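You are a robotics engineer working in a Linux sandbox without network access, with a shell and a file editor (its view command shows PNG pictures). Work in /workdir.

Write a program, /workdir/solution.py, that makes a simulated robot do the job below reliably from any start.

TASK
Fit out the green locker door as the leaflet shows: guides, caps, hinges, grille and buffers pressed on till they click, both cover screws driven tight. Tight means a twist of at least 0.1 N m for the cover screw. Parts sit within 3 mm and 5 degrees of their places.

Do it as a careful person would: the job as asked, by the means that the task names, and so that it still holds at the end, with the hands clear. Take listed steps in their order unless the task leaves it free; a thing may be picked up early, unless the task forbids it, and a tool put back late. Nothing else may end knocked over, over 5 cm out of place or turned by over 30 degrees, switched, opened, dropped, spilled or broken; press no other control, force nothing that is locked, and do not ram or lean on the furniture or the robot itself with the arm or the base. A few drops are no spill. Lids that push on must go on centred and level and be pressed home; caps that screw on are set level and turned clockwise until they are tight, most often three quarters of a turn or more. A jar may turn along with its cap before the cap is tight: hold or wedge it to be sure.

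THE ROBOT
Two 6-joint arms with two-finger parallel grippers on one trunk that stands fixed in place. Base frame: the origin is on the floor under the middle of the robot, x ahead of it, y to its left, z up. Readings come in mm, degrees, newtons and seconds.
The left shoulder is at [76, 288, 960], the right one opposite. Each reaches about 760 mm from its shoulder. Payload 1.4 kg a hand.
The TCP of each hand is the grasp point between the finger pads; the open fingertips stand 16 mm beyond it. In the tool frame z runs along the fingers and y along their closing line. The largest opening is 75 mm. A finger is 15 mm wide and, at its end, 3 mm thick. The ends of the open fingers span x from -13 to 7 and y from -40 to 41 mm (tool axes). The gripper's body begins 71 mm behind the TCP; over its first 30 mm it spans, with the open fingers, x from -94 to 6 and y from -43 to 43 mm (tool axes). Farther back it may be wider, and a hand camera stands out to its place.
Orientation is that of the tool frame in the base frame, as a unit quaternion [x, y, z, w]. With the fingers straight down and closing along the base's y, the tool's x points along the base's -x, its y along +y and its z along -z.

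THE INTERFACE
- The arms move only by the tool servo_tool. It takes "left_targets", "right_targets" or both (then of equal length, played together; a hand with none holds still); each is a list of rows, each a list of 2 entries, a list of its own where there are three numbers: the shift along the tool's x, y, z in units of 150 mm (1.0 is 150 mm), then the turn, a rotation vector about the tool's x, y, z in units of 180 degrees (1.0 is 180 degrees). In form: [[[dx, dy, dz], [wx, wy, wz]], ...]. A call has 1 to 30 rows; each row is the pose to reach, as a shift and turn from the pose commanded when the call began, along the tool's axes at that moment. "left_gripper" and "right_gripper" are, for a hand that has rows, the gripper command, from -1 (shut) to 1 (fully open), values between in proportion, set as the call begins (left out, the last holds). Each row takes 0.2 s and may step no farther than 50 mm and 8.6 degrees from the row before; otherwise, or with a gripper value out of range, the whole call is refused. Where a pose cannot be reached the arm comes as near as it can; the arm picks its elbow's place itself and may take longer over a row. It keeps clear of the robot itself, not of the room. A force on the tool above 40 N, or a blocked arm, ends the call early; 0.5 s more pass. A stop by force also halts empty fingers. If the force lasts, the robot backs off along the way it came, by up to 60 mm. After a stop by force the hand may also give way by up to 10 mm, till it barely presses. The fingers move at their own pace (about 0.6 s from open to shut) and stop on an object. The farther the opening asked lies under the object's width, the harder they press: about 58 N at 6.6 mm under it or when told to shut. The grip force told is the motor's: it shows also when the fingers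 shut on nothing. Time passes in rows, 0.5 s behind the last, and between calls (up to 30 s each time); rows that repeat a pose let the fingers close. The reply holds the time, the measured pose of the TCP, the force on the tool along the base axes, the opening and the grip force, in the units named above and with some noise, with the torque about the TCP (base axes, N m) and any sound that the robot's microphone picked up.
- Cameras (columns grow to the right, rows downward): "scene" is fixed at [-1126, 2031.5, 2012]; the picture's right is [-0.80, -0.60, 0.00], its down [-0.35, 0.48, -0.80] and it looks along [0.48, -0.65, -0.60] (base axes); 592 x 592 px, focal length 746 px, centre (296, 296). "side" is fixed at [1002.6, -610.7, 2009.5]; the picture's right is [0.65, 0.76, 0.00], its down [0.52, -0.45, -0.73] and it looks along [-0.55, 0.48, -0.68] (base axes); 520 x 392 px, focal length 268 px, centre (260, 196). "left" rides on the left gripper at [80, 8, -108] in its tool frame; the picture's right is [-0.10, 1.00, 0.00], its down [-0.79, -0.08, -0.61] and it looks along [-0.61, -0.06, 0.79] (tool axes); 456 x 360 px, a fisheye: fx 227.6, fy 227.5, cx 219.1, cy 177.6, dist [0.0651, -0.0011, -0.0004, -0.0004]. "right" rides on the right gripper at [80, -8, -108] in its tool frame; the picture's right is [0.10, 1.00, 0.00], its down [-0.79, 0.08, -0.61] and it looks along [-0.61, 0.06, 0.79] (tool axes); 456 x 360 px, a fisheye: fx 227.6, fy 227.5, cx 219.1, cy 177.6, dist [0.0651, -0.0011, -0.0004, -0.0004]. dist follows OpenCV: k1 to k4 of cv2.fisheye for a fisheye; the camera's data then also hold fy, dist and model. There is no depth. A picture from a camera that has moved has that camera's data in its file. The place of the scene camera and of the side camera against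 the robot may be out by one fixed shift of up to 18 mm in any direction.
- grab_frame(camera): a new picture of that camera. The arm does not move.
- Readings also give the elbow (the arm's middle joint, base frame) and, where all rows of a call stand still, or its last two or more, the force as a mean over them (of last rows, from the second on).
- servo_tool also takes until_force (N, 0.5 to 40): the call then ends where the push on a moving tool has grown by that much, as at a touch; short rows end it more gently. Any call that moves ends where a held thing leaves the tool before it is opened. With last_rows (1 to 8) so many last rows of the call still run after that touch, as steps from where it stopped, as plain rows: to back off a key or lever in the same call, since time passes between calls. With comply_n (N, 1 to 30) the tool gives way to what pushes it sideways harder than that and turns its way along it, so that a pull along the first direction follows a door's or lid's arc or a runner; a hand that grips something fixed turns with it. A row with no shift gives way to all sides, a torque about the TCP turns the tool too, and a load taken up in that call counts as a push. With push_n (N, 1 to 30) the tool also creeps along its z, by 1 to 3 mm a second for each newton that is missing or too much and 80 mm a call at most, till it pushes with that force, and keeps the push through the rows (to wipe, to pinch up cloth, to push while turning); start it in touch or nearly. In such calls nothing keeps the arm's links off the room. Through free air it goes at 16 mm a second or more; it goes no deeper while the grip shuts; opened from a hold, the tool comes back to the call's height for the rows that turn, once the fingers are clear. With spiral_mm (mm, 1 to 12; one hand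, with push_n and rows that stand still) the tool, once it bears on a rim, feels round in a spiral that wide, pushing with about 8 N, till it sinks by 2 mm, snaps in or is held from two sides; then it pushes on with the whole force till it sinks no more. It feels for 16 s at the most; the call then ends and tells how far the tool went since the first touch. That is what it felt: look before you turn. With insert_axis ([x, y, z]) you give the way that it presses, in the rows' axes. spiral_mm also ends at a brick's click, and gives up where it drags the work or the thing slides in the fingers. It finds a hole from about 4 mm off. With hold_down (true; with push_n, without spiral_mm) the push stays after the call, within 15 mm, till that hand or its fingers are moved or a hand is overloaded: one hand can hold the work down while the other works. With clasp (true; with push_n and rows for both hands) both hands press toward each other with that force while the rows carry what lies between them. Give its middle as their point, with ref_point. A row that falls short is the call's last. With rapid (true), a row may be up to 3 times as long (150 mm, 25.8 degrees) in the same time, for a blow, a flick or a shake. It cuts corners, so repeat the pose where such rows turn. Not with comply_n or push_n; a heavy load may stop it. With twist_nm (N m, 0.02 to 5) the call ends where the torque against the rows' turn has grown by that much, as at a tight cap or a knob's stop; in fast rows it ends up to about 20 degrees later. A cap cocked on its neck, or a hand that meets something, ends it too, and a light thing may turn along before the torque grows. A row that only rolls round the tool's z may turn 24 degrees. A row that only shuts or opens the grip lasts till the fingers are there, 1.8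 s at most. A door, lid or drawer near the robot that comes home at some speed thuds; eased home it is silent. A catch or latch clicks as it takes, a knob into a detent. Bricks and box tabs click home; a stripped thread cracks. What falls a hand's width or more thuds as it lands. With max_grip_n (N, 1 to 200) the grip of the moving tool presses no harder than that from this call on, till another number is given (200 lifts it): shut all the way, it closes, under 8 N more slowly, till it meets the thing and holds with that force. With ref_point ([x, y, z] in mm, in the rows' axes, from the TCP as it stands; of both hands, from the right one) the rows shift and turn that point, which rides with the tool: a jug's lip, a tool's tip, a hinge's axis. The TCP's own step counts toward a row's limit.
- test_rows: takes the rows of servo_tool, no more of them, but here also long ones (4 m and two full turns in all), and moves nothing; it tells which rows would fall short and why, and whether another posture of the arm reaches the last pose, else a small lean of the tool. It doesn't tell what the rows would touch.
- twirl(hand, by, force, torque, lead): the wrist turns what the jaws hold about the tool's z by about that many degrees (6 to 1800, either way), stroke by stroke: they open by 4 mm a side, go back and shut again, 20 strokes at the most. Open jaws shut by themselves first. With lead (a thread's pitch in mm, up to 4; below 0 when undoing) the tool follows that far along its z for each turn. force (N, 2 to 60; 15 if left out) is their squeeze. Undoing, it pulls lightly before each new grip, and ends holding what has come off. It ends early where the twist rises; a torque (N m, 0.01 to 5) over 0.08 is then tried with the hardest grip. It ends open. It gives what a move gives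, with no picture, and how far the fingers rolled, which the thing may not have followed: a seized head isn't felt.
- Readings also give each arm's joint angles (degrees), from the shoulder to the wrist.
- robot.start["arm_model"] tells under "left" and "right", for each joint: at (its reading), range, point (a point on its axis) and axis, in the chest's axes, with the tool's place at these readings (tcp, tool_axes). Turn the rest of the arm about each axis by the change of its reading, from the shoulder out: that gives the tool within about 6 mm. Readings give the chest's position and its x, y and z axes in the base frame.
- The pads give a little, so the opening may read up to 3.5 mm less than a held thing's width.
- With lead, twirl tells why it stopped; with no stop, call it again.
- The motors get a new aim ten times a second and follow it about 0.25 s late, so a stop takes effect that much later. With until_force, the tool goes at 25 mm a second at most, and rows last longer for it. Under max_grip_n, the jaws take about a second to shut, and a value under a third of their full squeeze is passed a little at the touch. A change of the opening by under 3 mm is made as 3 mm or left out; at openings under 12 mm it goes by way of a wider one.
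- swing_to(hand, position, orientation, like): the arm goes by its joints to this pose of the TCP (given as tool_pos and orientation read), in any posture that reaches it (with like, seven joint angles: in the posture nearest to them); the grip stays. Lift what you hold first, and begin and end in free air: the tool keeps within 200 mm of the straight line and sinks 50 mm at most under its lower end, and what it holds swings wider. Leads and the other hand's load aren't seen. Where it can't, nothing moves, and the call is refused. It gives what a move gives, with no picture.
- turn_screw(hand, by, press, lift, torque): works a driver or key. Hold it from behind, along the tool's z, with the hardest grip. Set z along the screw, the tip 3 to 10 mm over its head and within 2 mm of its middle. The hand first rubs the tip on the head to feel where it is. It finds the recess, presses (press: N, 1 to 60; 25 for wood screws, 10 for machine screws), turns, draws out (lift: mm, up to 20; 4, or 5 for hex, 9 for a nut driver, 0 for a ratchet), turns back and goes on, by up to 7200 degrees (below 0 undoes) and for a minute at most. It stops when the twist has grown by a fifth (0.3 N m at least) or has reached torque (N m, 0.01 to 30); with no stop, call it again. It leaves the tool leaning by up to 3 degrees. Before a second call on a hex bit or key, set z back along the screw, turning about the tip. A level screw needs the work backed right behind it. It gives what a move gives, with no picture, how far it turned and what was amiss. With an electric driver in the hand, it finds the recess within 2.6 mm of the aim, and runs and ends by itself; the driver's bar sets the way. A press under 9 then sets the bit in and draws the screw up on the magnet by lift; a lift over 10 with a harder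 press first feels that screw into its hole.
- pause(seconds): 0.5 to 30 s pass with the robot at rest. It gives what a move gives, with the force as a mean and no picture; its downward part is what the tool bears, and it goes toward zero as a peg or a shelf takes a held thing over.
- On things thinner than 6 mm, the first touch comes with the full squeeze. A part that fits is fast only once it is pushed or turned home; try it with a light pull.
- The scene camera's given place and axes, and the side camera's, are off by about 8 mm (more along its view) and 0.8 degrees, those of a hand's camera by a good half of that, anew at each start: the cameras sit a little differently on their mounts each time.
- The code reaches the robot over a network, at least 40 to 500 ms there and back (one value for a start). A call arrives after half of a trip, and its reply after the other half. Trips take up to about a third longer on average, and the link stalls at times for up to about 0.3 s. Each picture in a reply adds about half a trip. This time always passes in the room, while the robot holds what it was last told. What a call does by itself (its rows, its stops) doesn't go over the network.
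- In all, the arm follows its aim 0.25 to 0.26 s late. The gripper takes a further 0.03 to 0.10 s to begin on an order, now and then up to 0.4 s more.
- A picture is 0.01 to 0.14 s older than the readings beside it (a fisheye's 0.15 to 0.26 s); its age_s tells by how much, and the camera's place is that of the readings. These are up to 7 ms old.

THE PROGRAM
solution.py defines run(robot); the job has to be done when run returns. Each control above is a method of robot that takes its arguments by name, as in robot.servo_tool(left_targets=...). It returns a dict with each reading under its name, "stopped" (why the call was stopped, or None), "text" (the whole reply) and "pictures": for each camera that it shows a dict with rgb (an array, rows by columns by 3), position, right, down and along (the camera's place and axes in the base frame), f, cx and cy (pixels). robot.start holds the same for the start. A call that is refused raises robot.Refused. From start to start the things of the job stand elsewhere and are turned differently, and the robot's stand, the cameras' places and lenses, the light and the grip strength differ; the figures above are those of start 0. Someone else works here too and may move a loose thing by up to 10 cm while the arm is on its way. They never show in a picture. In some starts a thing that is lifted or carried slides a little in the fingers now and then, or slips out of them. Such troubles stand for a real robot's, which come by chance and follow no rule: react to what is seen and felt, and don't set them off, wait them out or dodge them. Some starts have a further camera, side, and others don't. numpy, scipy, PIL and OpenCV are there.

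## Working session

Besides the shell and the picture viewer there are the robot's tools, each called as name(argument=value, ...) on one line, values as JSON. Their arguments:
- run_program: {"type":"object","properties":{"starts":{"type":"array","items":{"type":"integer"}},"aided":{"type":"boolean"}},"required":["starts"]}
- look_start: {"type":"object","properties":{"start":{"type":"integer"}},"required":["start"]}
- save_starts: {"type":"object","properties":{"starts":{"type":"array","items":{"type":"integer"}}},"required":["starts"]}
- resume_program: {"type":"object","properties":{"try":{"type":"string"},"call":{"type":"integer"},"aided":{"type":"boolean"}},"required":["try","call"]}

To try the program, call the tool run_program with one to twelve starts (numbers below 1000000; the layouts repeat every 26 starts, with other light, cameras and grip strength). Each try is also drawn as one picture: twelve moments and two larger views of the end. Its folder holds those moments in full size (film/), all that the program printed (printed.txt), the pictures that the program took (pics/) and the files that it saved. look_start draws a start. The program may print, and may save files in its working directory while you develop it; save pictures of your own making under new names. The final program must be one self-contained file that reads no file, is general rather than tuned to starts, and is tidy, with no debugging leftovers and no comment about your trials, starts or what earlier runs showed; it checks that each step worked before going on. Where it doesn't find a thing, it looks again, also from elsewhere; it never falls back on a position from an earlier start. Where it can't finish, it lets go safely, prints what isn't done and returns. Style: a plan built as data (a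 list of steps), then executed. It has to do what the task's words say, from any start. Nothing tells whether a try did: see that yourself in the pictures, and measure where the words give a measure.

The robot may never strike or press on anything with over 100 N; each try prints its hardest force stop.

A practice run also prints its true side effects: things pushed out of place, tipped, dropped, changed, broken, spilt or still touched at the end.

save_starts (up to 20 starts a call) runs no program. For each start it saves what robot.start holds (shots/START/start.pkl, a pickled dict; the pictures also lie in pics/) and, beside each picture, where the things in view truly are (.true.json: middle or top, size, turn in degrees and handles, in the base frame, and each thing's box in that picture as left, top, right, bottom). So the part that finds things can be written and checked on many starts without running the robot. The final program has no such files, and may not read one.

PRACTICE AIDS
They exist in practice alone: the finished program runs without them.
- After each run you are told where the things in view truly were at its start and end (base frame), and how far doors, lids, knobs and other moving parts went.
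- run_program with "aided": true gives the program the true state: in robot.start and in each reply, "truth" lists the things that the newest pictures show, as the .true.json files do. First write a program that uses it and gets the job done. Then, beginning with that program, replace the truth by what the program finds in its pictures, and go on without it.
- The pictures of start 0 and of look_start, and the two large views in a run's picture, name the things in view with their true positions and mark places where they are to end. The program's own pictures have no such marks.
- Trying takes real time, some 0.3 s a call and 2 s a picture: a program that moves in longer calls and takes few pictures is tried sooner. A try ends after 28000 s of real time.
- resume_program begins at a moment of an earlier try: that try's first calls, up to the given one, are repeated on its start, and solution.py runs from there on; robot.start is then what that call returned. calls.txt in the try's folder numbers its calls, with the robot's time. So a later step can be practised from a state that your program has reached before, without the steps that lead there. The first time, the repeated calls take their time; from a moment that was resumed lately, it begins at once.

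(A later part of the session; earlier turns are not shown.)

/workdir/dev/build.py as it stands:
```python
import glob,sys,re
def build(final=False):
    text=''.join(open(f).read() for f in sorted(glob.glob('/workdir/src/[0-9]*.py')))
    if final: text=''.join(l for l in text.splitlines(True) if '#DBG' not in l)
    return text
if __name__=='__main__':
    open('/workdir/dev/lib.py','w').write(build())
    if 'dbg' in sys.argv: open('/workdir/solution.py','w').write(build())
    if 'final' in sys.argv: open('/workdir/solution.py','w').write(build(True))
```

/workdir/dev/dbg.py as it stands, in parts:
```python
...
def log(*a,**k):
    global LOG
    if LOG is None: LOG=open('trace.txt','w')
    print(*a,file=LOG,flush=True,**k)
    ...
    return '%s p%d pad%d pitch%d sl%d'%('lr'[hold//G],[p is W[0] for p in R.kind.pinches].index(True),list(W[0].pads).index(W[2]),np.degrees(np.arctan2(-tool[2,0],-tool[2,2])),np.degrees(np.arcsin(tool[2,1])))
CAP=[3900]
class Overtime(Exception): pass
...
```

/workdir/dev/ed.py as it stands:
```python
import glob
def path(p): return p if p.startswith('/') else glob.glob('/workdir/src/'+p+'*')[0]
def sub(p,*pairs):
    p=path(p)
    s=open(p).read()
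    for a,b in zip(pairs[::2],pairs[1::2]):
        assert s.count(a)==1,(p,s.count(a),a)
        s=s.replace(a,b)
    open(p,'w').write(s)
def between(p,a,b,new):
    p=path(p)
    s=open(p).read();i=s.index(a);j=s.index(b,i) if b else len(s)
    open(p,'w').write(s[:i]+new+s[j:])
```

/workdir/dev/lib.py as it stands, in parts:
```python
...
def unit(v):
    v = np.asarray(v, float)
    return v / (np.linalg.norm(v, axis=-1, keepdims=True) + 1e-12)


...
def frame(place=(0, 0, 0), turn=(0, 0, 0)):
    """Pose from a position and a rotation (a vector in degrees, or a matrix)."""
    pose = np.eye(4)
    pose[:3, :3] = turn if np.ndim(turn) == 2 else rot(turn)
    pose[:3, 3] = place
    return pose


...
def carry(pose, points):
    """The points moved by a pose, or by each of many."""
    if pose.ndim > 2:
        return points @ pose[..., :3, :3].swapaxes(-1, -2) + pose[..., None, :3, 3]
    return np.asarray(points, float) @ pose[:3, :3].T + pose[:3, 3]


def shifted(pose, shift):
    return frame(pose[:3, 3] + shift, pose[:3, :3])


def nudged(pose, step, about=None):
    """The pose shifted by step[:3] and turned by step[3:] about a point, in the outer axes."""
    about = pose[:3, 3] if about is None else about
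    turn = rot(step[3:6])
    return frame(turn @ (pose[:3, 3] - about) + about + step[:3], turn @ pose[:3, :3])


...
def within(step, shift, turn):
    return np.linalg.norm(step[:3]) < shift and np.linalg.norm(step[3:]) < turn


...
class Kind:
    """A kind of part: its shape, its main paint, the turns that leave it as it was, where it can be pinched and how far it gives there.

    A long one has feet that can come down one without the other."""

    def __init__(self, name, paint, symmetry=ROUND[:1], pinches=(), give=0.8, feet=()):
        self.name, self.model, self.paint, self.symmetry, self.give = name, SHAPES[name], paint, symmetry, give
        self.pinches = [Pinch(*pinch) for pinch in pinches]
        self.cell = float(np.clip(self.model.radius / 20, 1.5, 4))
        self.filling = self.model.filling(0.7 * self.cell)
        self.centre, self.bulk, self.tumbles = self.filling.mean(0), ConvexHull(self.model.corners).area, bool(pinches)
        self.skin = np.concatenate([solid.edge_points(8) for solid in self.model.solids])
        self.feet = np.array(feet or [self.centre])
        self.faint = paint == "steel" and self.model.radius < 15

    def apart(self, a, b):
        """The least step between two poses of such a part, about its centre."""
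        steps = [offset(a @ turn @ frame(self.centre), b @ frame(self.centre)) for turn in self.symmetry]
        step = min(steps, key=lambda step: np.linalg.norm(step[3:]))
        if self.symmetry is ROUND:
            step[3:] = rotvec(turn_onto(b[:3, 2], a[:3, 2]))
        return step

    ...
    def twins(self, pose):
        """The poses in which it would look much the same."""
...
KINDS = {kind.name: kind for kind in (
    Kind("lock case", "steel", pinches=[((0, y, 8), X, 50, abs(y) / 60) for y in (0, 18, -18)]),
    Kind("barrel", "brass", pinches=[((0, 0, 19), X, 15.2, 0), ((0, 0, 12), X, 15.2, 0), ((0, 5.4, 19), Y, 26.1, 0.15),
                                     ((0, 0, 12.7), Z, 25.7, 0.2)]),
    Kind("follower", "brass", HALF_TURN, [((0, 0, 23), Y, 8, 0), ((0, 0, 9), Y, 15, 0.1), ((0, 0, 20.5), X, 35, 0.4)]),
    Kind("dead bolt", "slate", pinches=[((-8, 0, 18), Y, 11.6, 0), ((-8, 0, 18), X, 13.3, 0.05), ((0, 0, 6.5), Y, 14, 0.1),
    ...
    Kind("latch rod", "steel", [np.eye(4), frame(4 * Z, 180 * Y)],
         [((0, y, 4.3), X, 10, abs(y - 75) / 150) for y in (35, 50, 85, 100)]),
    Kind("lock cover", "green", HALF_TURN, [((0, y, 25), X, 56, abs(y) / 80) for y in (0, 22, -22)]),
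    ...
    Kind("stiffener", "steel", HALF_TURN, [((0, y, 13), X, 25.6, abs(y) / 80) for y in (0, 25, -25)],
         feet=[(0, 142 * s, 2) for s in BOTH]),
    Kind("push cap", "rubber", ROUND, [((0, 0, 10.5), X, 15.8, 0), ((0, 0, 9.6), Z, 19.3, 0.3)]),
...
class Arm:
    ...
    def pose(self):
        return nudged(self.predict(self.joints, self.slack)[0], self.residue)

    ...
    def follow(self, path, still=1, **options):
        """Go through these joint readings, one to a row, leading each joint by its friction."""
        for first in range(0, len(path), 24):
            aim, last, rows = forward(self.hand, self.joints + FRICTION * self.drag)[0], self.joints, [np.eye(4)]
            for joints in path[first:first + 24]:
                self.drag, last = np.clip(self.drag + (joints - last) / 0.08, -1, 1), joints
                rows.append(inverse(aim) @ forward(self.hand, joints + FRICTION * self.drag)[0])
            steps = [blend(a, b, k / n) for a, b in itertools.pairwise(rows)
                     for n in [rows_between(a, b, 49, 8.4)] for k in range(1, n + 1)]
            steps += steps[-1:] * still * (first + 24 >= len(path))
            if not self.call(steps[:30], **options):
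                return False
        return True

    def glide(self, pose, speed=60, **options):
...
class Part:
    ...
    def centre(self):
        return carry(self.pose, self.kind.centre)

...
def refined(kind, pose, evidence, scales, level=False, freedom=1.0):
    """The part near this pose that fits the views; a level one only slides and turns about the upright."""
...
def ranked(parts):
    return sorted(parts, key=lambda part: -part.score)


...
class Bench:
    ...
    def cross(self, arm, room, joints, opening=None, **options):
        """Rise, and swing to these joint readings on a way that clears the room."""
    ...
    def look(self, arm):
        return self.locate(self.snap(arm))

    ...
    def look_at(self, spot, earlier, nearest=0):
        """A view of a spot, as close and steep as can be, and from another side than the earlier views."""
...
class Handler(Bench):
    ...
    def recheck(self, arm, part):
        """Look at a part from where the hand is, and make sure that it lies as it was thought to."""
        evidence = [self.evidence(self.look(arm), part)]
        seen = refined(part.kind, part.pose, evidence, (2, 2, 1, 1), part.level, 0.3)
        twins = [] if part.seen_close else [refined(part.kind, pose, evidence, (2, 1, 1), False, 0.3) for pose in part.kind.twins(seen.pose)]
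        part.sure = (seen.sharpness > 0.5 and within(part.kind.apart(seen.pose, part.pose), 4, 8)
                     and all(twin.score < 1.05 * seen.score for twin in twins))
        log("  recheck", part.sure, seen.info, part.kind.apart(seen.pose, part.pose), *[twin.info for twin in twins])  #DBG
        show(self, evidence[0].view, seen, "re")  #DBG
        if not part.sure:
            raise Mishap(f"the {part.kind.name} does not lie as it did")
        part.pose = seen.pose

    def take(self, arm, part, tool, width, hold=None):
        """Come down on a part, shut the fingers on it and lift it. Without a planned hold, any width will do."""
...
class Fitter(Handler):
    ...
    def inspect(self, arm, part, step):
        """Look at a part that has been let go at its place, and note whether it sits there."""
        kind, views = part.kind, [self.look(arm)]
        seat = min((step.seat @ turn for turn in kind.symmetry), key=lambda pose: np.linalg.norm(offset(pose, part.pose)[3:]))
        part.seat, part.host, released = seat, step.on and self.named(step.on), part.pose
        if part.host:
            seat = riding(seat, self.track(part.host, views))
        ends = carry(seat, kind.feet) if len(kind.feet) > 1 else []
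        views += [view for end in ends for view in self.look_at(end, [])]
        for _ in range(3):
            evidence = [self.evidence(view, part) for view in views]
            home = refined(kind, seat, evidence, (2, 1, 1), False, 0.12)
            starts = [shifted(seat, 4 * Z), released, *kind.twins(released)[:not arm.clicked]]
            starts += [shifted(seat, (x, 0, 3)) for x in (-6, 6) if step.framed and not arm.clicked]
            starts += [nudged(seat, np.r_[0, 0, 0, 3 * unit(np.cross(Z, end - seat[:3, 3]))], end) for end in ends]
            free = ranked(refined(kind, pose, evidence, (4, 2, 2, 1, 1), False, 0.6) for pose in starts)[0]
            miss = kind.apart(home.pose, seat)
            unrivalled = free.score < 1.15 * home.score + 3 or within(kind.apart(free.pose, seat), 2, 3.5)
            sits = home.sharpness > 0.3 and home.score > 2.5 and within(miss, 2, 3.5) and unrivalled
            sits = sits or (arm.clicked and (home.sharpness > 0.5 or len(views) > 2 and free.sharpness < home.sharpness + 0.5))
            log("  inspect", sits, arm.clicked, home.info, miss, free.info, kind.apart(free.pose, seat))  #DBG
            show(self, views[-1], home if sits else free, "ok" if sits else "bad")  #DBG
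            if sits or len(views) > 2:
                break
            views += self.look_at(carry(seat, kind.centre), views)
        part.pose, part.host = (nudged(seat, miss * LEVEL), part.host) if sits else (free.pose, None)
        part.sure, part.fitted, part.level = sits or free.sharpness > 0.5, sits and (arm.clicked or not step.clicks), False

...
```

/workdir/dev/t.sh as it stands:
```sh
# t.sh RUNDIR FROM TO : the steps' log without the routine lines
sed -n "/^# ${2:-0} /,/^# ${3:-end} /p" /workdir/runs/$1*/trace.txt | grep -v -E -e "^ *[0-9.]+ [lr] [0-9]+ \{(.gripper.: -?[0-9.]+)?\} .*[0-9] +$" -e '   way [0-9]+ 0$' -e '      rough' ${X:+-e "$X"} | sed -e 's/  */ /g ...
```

```bash
cd /workdir/dev; cat > /tmp/e4.py <<'EOF'
from ed import sub, between
sub('25','give=0.8, feet=()):','give=0.8, eyes=()):','''        self.feet = np.array(feet or [self.centre])
''','''        self.eyes = np.reshape(eyes, (-1, 3))
        self.feet = self.eyes if len(eyes) > 1 else self.centre[None]
''','feet=[(0, 142 * s, 2)','eyes=[(0, 142 * s, 2)','A long one has feet that can come down one without the other.','A long one has eyes that go over pins.',
'''for y in (35, 50, 85, 100)]),''','''for y in (35, 50, 85, 100)], eyes=[(0, 0, 2)]),''')
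between('76','''        ends = carry(seat, kind.feet)''','''            log("  inspect"''','''        views += [view for eye in carry(seat, kind.eyes) for view in self.look_at(eye, [])]
        starts = [shifted(seat, 4 * Z), released, *kind.twins(released)[:not clicked]]
        starts += [shifted(seat, (x, 0, 3)) for x in (-6, 6) if step.framed and not clicked]
        starts += [nudged(seat, np.r_[0, 0, 0, 3 * unit(np.cross(Z, eye - carry(seat, kind.centre)))], eye) for eye in carry(seat, kind.eyes)]
        starts += [shifted(seat, (0, y, 0)) for y in (-8, 8) if len(kind.eyes)]
        for _ in range(3):
            evidence = [self.evidence(view, part) for view in views]
            home = refined(kind, seat, evidence, (2, 1, 1), False, 0.12)
            free = ranked(refined(kind, pose, evidence, (4, 2, 2, 1, 1), False, 0.6) for pose in starts)[0]
            miss, astray = kind.apart(home.pose, seat), kind.apart(free.pose, seat)
            unrivalled = within(astray, 2, 3.5) or free.score < (1.15 if np.hypot(*astray[:2]) < 4.5 else 1.03) * home.score + 3
            sits = home.sharpness > 0.3 and home.score > 2.5 and within(miss, 2, 3.5) and unrivalled
            sits = sits or (clicked and (home.sharpness > 0.5 or len(views) > 2 and free.sharpness < home.sharpness + 0.5))
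''')
sub('76','kind, views = part.kind, [self.look(arm)]','kind, views, clicked = part.kind, [self.look(arm)], arm.clicked',
'sits and (arm.clicked or not step.clicks), False','sits and (clicked or not step.clicks), False',
'''            return True
        if abs(rim - above)''','''            return np.hypot(*kind.apart(pose, seat)[:2]) < 7
        if abs(rim - above)''')
sub('74','''        part.pose = seen.pose

''','''        along = part.pose[:3, 1] * bool(len(part.kind.eyes))
        part.pose = shifted(seen.pose, 0.75 * along * (along @ (part.centre - seen.centre)))

''','''and make sure that it lies as it was thought to."""''','''and make sure that it lies as it was thought to.

        A look along a long part tells little about its place in that direction."""''')
EOF
PYTHONPATH=. python /tmp/e4.py; sed -i 's/^CAP=\[3900\]/CAP=[4600]/' dbg.py; python build.py; python - <<'EOF'
from lib import *
for n in ('latch rod','stiffener','hinge'):
    k=KINDS[n];seat=frame((1,2,3),30*Z);print(carry(seat,k.eyes).shape,[e for e in carry(seat,k.eyes)],k.feet,carry(seat-seat,k.feet))
EOF
for r in ../runs/04[126]_start*; do awk -v r=${r##*start} '/^# [0-9]+ /{k=$2} /height/{h=$0} /inspect True False/{print k, r, h, $0}' $r/trace.txt; done 2>/dev/null | tr -d '[]' | awk '{hx=sqrt($4*$4+$5*$5); ax=sqrt($(NF-5)^2+$(NF-4)^2); if (hx>4||ax>4) print $1,$2,hx,ax,$13,$20}'
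```

```text
(1, 3) [array([1., 2., 5.])] [[-0.  82.3  2. ]] [[0. 0. 0.]]
(2, 3) [array([-70., 125.,   5.]), array([  72., -121.,    5.])] [[   0  142    2]
 [   0 -142    2]] [[0. 0. 0.]
 [0. 0. 0.]]
(0, 3) [] [[11.   0.  11.7]] [[0. 0. 0.]]
11 123 4.68402 1 7/0.51/0.61 9/0.57/0.62
4 125 0.728011 4.5 30/1.04/0.74 25/0.82/0.50
3 127 1.50333 4.03113 28/0.34/1.17 27/0.27/1.10
8 108 8.9 7.22772 155/0.68/1.25 170/0.80/1.46
18 175 6.5192 1.10454 486/1.64/1.34 484/1.60/1.35
7 98 0.141421 5.004 110/0.90/1.02 118/0.90/1.14
```

```bash
cd /workdir; for s in 175 116 108 112; do echo == $s; X='look|eased|height|^    [a-z ]* \[|way|rough|host|size' W=130 sh dev/t.sh 046_start$s 0 23 | grep -E '^# |MISHAP|out of reach|shove' | awk '/^# /{h=$2" "$4" "$5;next} {print h":"$0}' | cut -c1-130 | uniq -c; done
```

```text
== 175
      1 7 latch rod: MISHAP the held thing left the tool; the commanded pose is now the measured one
      1 12 cover screw: shove -0.6 right [0. 0. -1.] [-6. 10.4 0. ] True
      1 12 cover screw: MISHAP the cover screw sits badly in the fingers
      1 22 buffer call: MISHAP the buffer does not lie as it did
== 116
      1 5 rod guide: MISHAP the rod guide does not lie as it did
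      1 7 latch rod: 922.1 l 6 {} [-70.7 87.1 34.6] F [2.1 -0.4 -3.9] g9.0 left hand out of reach, approached as far as the arm can: row 2
      1 7 latch rod: MISHAP the latch rod sits badly in the fingers
      1 7 latch rod: MISHAP the latch rod does not lie as it did
      1 11 cover screw: MISHAP the cover screw does not lie as it did
      2 12 cover screw: MISHAP the cover screw does not lie as it did
      2 12 cover screw: MISHAP the cover screw sits badly in the fingers
      1 12 cover screw: MISHAP the cover screw does not lie as it did
      1 15 grille call: MISHAP the grille does not lie as it did
      1 21 buffer call: MISHAP the buffer does not lie as it did
== 108
      1 3 barrel call: MISHAP the barrel does not lie as it did
      1 21 buffer call: MISHAP the buffer does not lie as it did
      2 22 buffer call: MISHAP the buffer does not lie as it did
== 112
```

run_program(starts=[119,131,138,137,126,113,124])

```text
start 119: the program ran to its end; ended at 3604 s after 1624 calls; force stops 1, the hardest at 40 N; side effects: none; picture: runs/047_start119/film.png
truly, at the start (base frame, mm): lock case middle [345.0, 175.0, 757.0], turned -90.0 degrees; latch follower middle [414.0, 184.0, 766.0], turned 1.0 degrees; profile barrel middle [466.0, 215.0, 765.0], turned -134.0 degrees; dead bolt middle [549.0, 207.0, 764.0], turned 53.0 degrees; flat latch rod middle [490.0, 275.0, 766.0], turned 0.0 degrees; flat latch rod middle [490.0, 325.0, 766.0], turned 0.0 degrees; green lock cover middle [309.0, -421.0, 768.0], turned 65.0 degrees; door stiffener middle [323.0, -70.0, 760.0], turned -90.0 degrees; rod guide middle [367.0, 288.0, 760.0], turned -59.0 degrees; push cap middle [530.0, -292.0, 761.0], turned -90.0 degrees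; door buffer middle [590.0, -303.0, 759.0], turned 78.0 degrees; clip-on hinge middle [646.0, -430.0, 753.0], turned 106.0 degrees; cover screw middle [490.0, -391.0, 756.0], turned -12.0 degrees; rod guide middle [293.0, 181.0, 760.0], turned 173.0 degrees; push cap middle [619.0, -286.0, 761.0], turned -94.0 degrees; clip-on hinge middle [465.0, -315.0, 765.0], turned -90.0 degrees
truly, at the end (base frame, mm): lock case middle [430.0, -70.0, 760.0], turned -90.0 degrees; flat latch rod middle [446.0, -156.0, 771.0], turned -90.0 degrees; flat latch rod middle [415.0, 14.0, 771.0], turned 90.0 degrees; green lock cover middle [430.0, -71.0, 772.0], turned 90.0 degrees; door stiffener middle [508.0, -70.0, 763.0], turned -90.0 degrees; rod guide middle [416.0, 65.0, 768.0], turned 89.0 degrees; push cap middle [508.0, 72.0, 767.0], turned -66.0 degrees; door buffer middle [393.0, -173.0, 766.0], turned -154.0 degrees; clip-on hinge middle [565.0, -178.0, 768.0], turned -91.0 degrees; rod guide middle [445.0, -205.0, 768.0], turned -91.0 degrees; push cap middle [507.0, -212.0, 767.0], turned 30.0 degrees; door buffer middle [394.0, 33.0, 766.0], turned -68.0 degrees; clip-on hinge middle [565.0, 38.0, 768.0], turned -90.0 degrees; cover screw middle [430.0, -138.0, 783.0], turned 50.0 degrees; vent grille middle [562.0, -70.0, 763.0], turned -90.0 degrees; amber screwdriver middle [468.0, -472.0, 772.0], turned 0.0 degrees
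failed: []

start 131: the program ran to its end; ended at 3061 s after 1561 calls; force stops 0; side effects: none; picture: runs/047_start131/film.png
truly, at the start (base frame, mm): lock case middle [357.0, 257.0, 757.0], turned -150.0 degrees; latch follower middle [583.0, 472.0, 755.0], turned -149.0 degrees; profile barrel middle [455.0, 332.0, 765.0], turned -161.0 degrees; dead bolt middle [574.0, 245.0, 764.0], turned -168.0 degrees; flat latch rod middle [540.0, 375.0, 766.0], turned 0.0 degrees; flat latch rod middle [540.0, 425.0, 766.0], turned 0.0 degrees; green lock cover middle [440.0, -305.0, 768.0], turned 0.0 degrees; door stiffener middle [373.0, 30.0, 760.0], turned -90.0 degrees; rod guide middle [465.0, 482.0, 748.0], turned 4.0 degrees; push cap middle [580.0, -192.0, 761.0], turned -90.0 degrees; door buffer middle [674.0, -260.0, 759.0], turned 84.0 degrees; clip-on hinge middle [322.0, -182.0, 753.0], turned -87.0 degrees; cover screw middle [367.0, -151.0, 756.0], turned 109.0 degrees; rod guide middle [518.0, 271.0, 760.0], turned 116.0 degrees; door buffer middle [618.0, -223.0, 759.0], turned -121.0 degrees; clip-on hinge middle [483.0, -183.0, 765.0], turned -19.0 degrees
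truly, at the end (base frame, mm): lock case middle [481.0, 29.0, 760.0], turned -90.0 degrees; flat latch rod middle [466.0, 114.0, 771.0], turned 90.0 degrees; flat latch rod middle [496.0, -56.0, 771.0], turned -90.0 degrees; green lock cover middle [481.0, 30.0, 772.0], turned 91.0 degrees; door stiffener middle [558.0, 29.0, 763.0], turned -90.0 degrees; rod guide middle [496.0, -105.0, 768.0], turned -90.0 degrees; push cap middle [558.0, 172.0, 767.0], turned 84.0 degrees; door buffer middle [444.0, -73.0, 766.0], turned 109.0 degrees; clip-on hinge middle [615.0, 138.0, 768.0], turned -90.0 degrees; rod guide middle [466.0, 165.0, 768.0], turned 91.0 degrees; push cap middle [558.0, -112.0, 767.0], turned -150.0 degrees; door buffer middle [444.0, 133.0, 766.0], turned 104.0 degrees; clip-on hinge middle [615.0, -78.0, 768.0], turned -90.0 degrees; cover screw middle [481.0, -38.0, 783.0], turned 84.0 degrees; vent grille middle [612.0, 30.0, 763.0], turned 90.0 degrees; amber screwdriver middle [518.0, -372.0, 772.0], turned 0.0 degrees
failed: []

start 138: the program ran to its end; ended at 4482 s after 2317 calls; force stops 1, the hardest at 40 N; side effects: none; picture: runs/047_start138/film.png
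truly, at the start (base frame, mm): lock case middle [428.0, 306.0, 757.0], turned -40.0 degrees; latch follower middle [410.0, 137.0, 766.0], turned 101.0 degrees; profile barrel middle [339.0, 112.0, 765.0], turned 87.0 degrees; dead bolt middle [580.0, 181.0, 764.0], turned -163.0 degrees; flat latch rod middle [540.0, 275.0, 766.0], turned 0.0 degrees; flat latch rod middle [540.0, 325.0, 766.0], turned 0.0 degrees; green lock cover middle [440.0, -405.0, 768.0], turned 0.0 degrees; door stiffener middle [373.0, -70.0, 760.0], turned -90.0 degrees; rod guide middle [665.0, 253.0, 760.0], turned 119.0 degrees; push cap middle [580.0, -292.0, 761.0], turned -90.0 degrees; door buffer middle [667.0, -297.0, 759.0], turned 165.0 degrees; clip-on hinge middle [453.0, -315.0, 765.0], turned -90.0 degrees; cover screw middle [314.0, -404.0, 744.0], turned 155.0 degrees; rod guide middle [624.0, 383.0, 753.0], turned 97.0 degrees; push cap middle [665.0, -341.0, 761.0], turned 40.0 degrees; door buffer middle [622.0, -292.0, 759.0], turned -125.0 degrees
truly, at the end (base frame, mm): lock case middle [481.0, -68.0, 760.0], turned -90.0 degrees; latch follower middle [481.0, -68.0, 769.0], turned 90.0 degrees; profile barrel middle [482.0, -41.0, 768.0], turned -91.0 degrees; dead bolt middle [481.0, -94.0, 771.0], turned -91.0 degrees; flat latch rod middle [466.0, 17.0, 771.0], turned 90.0 degrees; flat latch rod middle [497.0, -162.0, 775.0], turned -90.0 degrees; green lock cover middle [625.0, -69.0, 772.0], turned -90.0 degrees; door stiffener middle [558.0, -68.0, 763.0], turned 90.0 degrees; rod guide middle [497.0, -203.0, 768.0], turned 90.0 degrees; push cap middle [558.0, 74.0, 767.0], turned 170.0 degrees; door buffer middle [445.0, -172.0, 766.0], turned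 26.0 degrees; clip-on hinge middle [615.0, -4.0, 771.0], turned 91.0 degrees; rod guide middle [466.0, 67.0, 768.0], turned 90.0 degrees; push cap middle [559.0, -210.0, 767.0], turned 134.0 degrees; door buffer middle [444.0, 34.0, 766.0], turned -162.0 degrees; clip-on hinge middle [393.0, -412.0, 765.0], turned 166.0 degrees
failed: ['10 need at least one array to concatenate', '16 a hinge is nowhere to be seen', '17 the hinge does not go home']

start 137: the program ran to its end; ended at 2585 s after 1449 calls; force stops 0; side effects: none; picture: runs/047_start137/film.png
truly, at the start (base frame, mm): lock case middle [374.0, 257.0, 757.0], turned -24.0 degrees; latch follower middle [535.0, 247.0, 766.0], turned -43.0 degrees; profile barrel middle [396.0, 372.0, 765.0], turned -167.0 degrees; dead bolt middle [667.0, 340.0, 764.0], turned -79.0 degrees; flat latch rod middle [540.0, 375.0, 766.0], turned 0.0 degrees; flat latch rod middle [540.0, 425.0, 766.0], turned 0.0 degrees; green lock cover middle [440.0, -305.0, 768.0], turned 0.0 degrees; door stiffener middle [373.0, 30.0, 760.0], turned -90.0 degrees; rod guide middle [325.0, 340.0, 754.0], turned 158.0 degrees; push cap middle [646.0, -249.0, 761.0], turned 168.0 degrees; door buffer middle [657.0, -180.0, 759.0], turned -165.0 degrees; clip-on hinge middle [454.0, -215.0, 765.0], turned -90.0 degrees; cover screw middle [372.0, -377.0, 756.0], turned -162.0 degrees; rod guide middle [510.0, 302.0, 760.0], turned 41.0 degrees; push cap middle [577.0, -171.0, 761.0], turned -46.0 degrees; door buffer middle [671.0, -74.0, 759.0], turned -76.0 degrees
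truly, at the end (base frame, mm): lock case middle [481.0, 29.0, 760.0], turned -91.0 degrees; flat latch rod middle [466.0, 114.0, 771.0], turned 90.0 degrees; flat latch rod middle [496.0, -56.0, 771.0], turned -90.0 degrees; green lock cover middle [480.0, 29.0, 772.0], turned 89.0 degrees; door stiffener middle [558.0, 29.0, 763.0], turned -90.0 degrees; rod guide middle [496.0, -106.0, 768.0], turned 90.0 degrees; push cap middle [558.0, -113.0, 767.0], turned -114.0 degrees; door buffer middle [444.0, -74.0, 766.0], turned 68.0 degrees; clip-on hinge middle [615.0, -79.0, 768.0], turned -90.0 degrees; rod guide middle [466.0, 164.0, 768.0], turned 90.0 degrees; push cap middle [558.0, 171.0, 767.0], turned 46.0 degrees; door buffer middle [444.0, 132.0, 766.0], turned -177.0 degrees; clip-on hinge middle [615.0, 137.0, 768.0], turned -90.0 degrees; vent grille middle [612.0, 29.0, 763.0], turned 90.0 degrees; amber screwdriver middle [518.0, -373.0, 772.0], turned 0.0 degrees
failed: []

start 126: the program did not end by itself; ended at 2459 s after 1297 calls; force stops 0; side effects: none; picture: runs/047_start126/film.png
truly, at the start (base frame, mm): lock case middle [477.0, 315.0, 755.0], turned -174.0 degrees; latch follower middle [361.0, 139.0, 766.0], turned 11.0 degrees; profile barrel middle [476.0, 173.0, 765.0], turned 2.0 degrees; dead bolt middle [655.0, 139.0, 764.0], turned -78.0 degrees; flat latch rod middle [540.0, 225.0, 766.0], turned 0.0 degrees; flat latch rod middle [540.0, 275.0, 766.0], turned 0.0 degrees; green lock cover middle [440.0, -455.0, 768.0], turned 0.0 degrees; door stiffener middle [373.0, -120.0, 760.0], turned -90.0 degrees; rod guide middle [349.0, 207.0, 760.0], turned -150.0 degrees; push cap middle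 [602.0, -373.0, 761.0], turned -155.0 degrees; door buffer middle [561.0, -341.0, 759.0], turned 137.0 degrees; clip-on hinge middle [453.0, -365.0, 765.0], turned -90.0 degrees; cover screw middle [400.0, -363.0, 756.0], turned -165.0 degrees; rod guide middle [505.0, 84.0, 760.0], turned 137.0 degrees; push cap middle [668.0, -420.0, 761.0], turned 39.0 degrees; door buffer middle [713.0, -335.0, 747.0], turned 138.0 degrees
truly, at the end (base frame, mm): lock case middle [480.0, -120.0, 760.0], turned -90.0 degrees; flat latch rod middle [466.0, -35.0, 771.0], turned 90.0 degrees; flat latch rod middle [496.0, -205.0, 771.0], turned -90.0 degrees; green lock cover middle [480.0, -119.0, 772.0], turned 90.0 degrees; door stiffener middle [558.0, -120.0, 763.0], turned 90.0 degrees; rod guide middle [466.0, 15.0, 768.0], turned 89.0 degrees; push cap middle [558.0, 22.0, 767.0], turned -124.0 degrees; door buffer middle [444.0, -17.0, 766.0], turned 123.0 degrees; clip-on hinge middle [615.0, -12.0, 768.0], turned -90.0 degrees; rod guide middle [496.0, -255.0, 768.0], turned 90.0 degrees; door buffer middle [380.0, -106.0, 759.0], turned -157.0 degrees; clip-on hinge middle [615.0, -228.0, 768.0], turned -90.0 degrees; cover screw middle [481.0, -52.0, 783.0], turned 130.0 degrees; vent grille middle [612.0, -120.0, 763.0], turned 90.0 degrees; door kit board middle [505.0, -120.0, 752.0], turned -90.0 degrees; green locker door middle [536.0, -120.0, 769.0], turned -90.0 degrees

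start 113: the program ran to its end; ended at 3043 s after 1694 calls; force stops 0; side effects: none; picture: runs/047_start113/film.png
truly, at the start (base frame, mm): lock case middle [345.0, 225.0, 757.0], turned -90.0 degrees; latch follower middle [420.0, 205.0, 766.0], turned -90.0 degrees; profile barrel middle [490.0, 205.0, 765.0], turned -90.0 degrees; dead bolt middle [652.0, 257.0, 747.0], turned -4.0 degrees; flat latch rod middle [490.0, 325.0, 766.0], turned 0.0 degrees; flat latch rod middle [490.0, 375.0, 766.0], turned 0.0 degrees; green lock cover middle [390.0, -355.0, 768.0], turned 0.0 degrees; door stiffener middle [323.0, -20.0, 760.0], turned -90.0 degrees; rod guide middle [578.0, 420.0, 754.0], turned 113.0 degrees; door buffer middle [600.0, -245.0, 759.0], turned 110.0 degrees; clip-on hinge middle [443.0, -230.0, 765.0], turned -15.0 degrees; cover screw middle [315.0, -285.0, 756.0], turned 149.0 degrees; rod guide middle [469.0, 287.0, 760.0], turned -122.0 degrees; push cap middle [547.0, -301.0, 761.0], turned -173.0 degrees; door buffer middle [621.0, -177.0, 759.0], turned 29.0 degrees; clip-on hinge middle [529.0, -358.0, 765.0], turned 62.0 degrees
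truly, at the end (base frame, mm): lock case middle [431.0, -20.0, 760.0], turned -89.0 degrees; flat latch rod middle [416.0, 65.0, 771.0], turned 90.0 degrees; flat latch rod middle [446.0, -105.0, 771.0], turned -90.0 degrees; green lock cover middle [430.0, -20.0, 772.0], turned 91.0 degrees; door stiffener middle [508.0, -20.0, 763.0], turned -90.0 degrees; rod guide middle [446.0, -155.0, 768.0], turned 90.0 degrees; push cap middle [508.0, -162.0, 767.0], turned 93.0 degrees; door buffer middle [394.0, -123.0, 766.0], turned -173.0 degrees; clip-on hinge middle [565.0, -128.0, 768.0], turned -90.0 degrees; rod guide middle [416.0, 115.0, 768.0], turned 90.0 degrees; push cap middle [508.0, 122.0, 767.0], turned 55.0 degrees; door buffer middle [394.0, 83.0, 766.0], turned -71.0 degrees; clip-on hinge middle [565.0, 88.0, 768.0], turned -90.0 degrees; vent grille middle [562.0, -20.0, 763.0], turned -90.0 degrees; amber screwdriver middle [468.0, -422.0, 772.0], turned 0.0 degrees
failed: []

start 124: the program ran to its end; ended at 3062 s after 1598 calls; force stops 0; side effects: none; picture: runs/047_start124/film.png
truly, at the start (base frame, mm): lock case middle [395.0, 275.0, 757.0], turned -90.0 degrees; latch follower middle [366.0, 372.0, 766.0], turned 57.0 degrees; profile barrel middle [318.0, 296.0, 747.0], turned 72.0 degrees; dead bolt middle [601.0, 296.0, 764.0], turned 84.0 degrees; flat latch rod middle [540.0, 375.0, 766.0], turned 0.0 degrees; flat latch rod middle [540.0, 425.0, 766.0], turned 0.0 degrees; green lock cover middle [440.0, -305.0, 768.0], turned 0.0 degrees; door stiffener middle [373.0, 30.0, 760.0], turned -90.0 degrees; rod guide middle [490.0, 329.0, 760.0], turned -60.0 degrees; push cap middle [669.0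, -172.0, 761.0], turned 174.0 degrees; clip-on hinge middle [378.0, -166.0, 765.0], turned 25.0 degrees; cover screw middle [389.0, -225.0, 756.0], turned -52.0 degrees; rod guide middle [529.0, 230.0, 760.0], turned -70.0 degrees; push cap middle [730.0, -269.0, 748.0], turned -80.0 degrees; door buffer middle [555.0, -223.0, 759.0], turned -46.0 degrees; clip-on hinge middle [516.0, -215.0, 765.0], turned -90.0 degrees
truly, at the end (base frame, mm): lock case middle [481.0, 29.0, 760.0], turned -90.0 degrees; flat latch rod middle [466.0, 114.0, 771.0], turned 90.0 degrees; flat latch rod middle [496.0, -57.0, 771.0], turned -90.0 degrees; green lock cover middle [481.0, 30.0, 772.0], turned 91.0 degrees; door stiffener middle [558.0, 29.0, 763.0], turned -90.0 degrees; rod guide middle [466.0, 165.0, 768.0], turned -89.0 degrees; push cap middle [558.0, -113.0, 767.0], turned -136.0 degrees; door buffer middle [444.0, 133.0, 766.0], turned -33.0 degrees; clip-on hinge middle [615.0, 137.0, 768.0], turned -90.0 degrees; rod guide middle [496.0, -105.0, 768.0], turned -90.0 degrees; push cap middle [558.0, 171.0, 767.0], turned 5.0 degrees; door buffer middle [444.0, -73.0, 766.0], turned 128.0 degrees; clip-on hinge middle [615.0, -79.0, 768.0], turned -90.0 degrees; cover screw middle [481.0, -38.0, 783.0], turned 102.0 degrees; vent grille middle [612.0, 29.0, 763.0], turned 90.0 degrees; amber screwdriver middle [518.0, -372.0, 772.0], turned 0.0 degrees
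failed: []
```

```bash
cd /workdir; X='look|^    [a-z ]* \[|way|rough|size|reachable' W=170 sh dev/t.sh 047_start138 8 11 | head -70
```

```text
# 8 fit latch rod call 467 real 738 cpu 153
 fetch 1.8 [3.7 394. 14.3] l p1 pad3 pitch39 sl0
 recheck True 88/1.38/1.27 [-2.3 0.7 -0.3 0. -0. 0. ] 81/1.36/1.26 p44
 eased [0.5 0.5 -0.6 0.3 0.1 -0.1] 
 deliver 0 [-40. 0. 16.8]
 inhand False 29/1.04/0.54 [0.2 0.4 -0.3 -0.6 -0.3 -0.2] 36/0.97/0.86 [0.4 3.4 0.7 -0.1 -0.7 -0.4] p45
 host [0.1 -0.6 -0. -0. -0. -4.3] p46
 eased [-0. -0.2 0.8 -1.2 -0.6 -0.1] 
 910.7 l 10 {5.0} [-40. -43.9 29.2] F [-6.4 5.3 7. ] g8.7 
 height [0.1 -0.2 -1.8 -1.2 -0.5 -0.1]
 912.2 l 4 {1.0} [-40. -44.5 29.3] F [5.5 -3.6 5.7] g8.7 
 height [0.8 -0.5 -1. -1.6 -0.5 -0. ]
 host [-0.2 -0.7 0. -0. -0. -5.1] p47
 inspect True False 162/0.97/1.05 [0.8 -0.5 0.3 0.3 0. -0. ] 160/0.96/1.06 [0.8 -0.6 0.3 0.4 0.1 -0. ] p48
# 9 square follower call 505 real 768 cpu 157
 host [0.4 -0.3 0. -0. -0. -2.8] p49 p50
 eased [-0.8 0. -0.7 -0.1 0.3 0.2] 
 host [-0.8 0. 0. -0. -0. 0.7] p51 p52
# 10 fit lock cover call 529 real 787 cpu 159
 fetch 0.0 [-95.1 -334.3 25.5] r p0 pad0 pitch9 sl0
 recheck True 650/1.55/1.86 [0. -0.1 0. -0. 0. 0. ] 524/1.39/0.72 p53
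 eased [0.4 -0. 0.6 0.1 0.1 0.2] 
 deliver 0 [-55. 0. 3.4]
 995.6 r 23 {} [-20. -127. 132.4] F [-1.1 -0.7 -0.4] g0.0 the held thing left the tool; the commanded pose is now the measured one 
 MISHAP the held thing left the tool; the commanded pose is now the measured one
# FAILED Traceback (most recent call last):
 File "/workdir/dev/dbg.py", line 61, in dev_run
 try: f.persist(getattr(f,st.action),st)
 ~~~~~~~~~^^^^^^^^^^^^^^^^^^^^^^^^^
 File "/workdir/dev/lib.py", line 2333, in persist
 return action(*arguments)
 File "/workdir/dev/lib.py", line 2395, in fit
 self.work(step, *min(offers, key=lambda offer: offer[1].best_pick(offer[0].pose)[0]))
 ~~~~~~~~~^^^^^^^^^^^^^^^^^^^^^^^^^^^^^^^^^^^^^^^^^^^^^^^^^^^^^^^^^^^^^^^^^^^^^^^^^^^^
 File "/workdir/dev/lib.py", line 2409, in work
 part = self.search(step.name, part)
 File "/workdir/dev/lib.py", line 2139, in search
 stayed = refined(lost.kind, lost.pose, best_views(evidence, lost.centre[None], 4), (4, 2, 2, 1, 1))
 File "/workdir/dev/lib.py", line 1466, in refined
 part = judged(kind, fit_body(kind.model, pose, list(others), others.get, prior, scales), evidence)
 ~~~~~~~~^^^^^^^^^^^^^^^^^^^^^^^^^^^^^^^^^^^^^^^^^^^^^^^^^^^^^^^^^^^
 File "/workdir/dev/lib.py", line 1165, in fit_body
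 step, _ = least_squares(errors, prior, step, knee=1.2, rounds=3)
 ~~~~~~~~~~~~~^^^^^^^^^^^^^^^^^^^^^^^^^^^^^^^^^^^^^^^^^
 File "/workdir/dev/lib.py", line 119, in least_squares
 r = residuals(x)
 File "/workdir/dev/lib.py", line 1163, in errors
 return np.concatenate([marks.errors(lens, eye @ moved) / 2 for lens, eye, marks in found])
 ~~~~~~~~~~~~~~^^^^^^^^^^^^^^^^^^^^^^^^^^^^^^^^^^^^^^^^^^^^^^^^^^^^^^^^^^^^^^^^^^^^^
ValueError: need at least one array to concatenate

# 11 fit cover screw call 551 real 826 cpu 172
```

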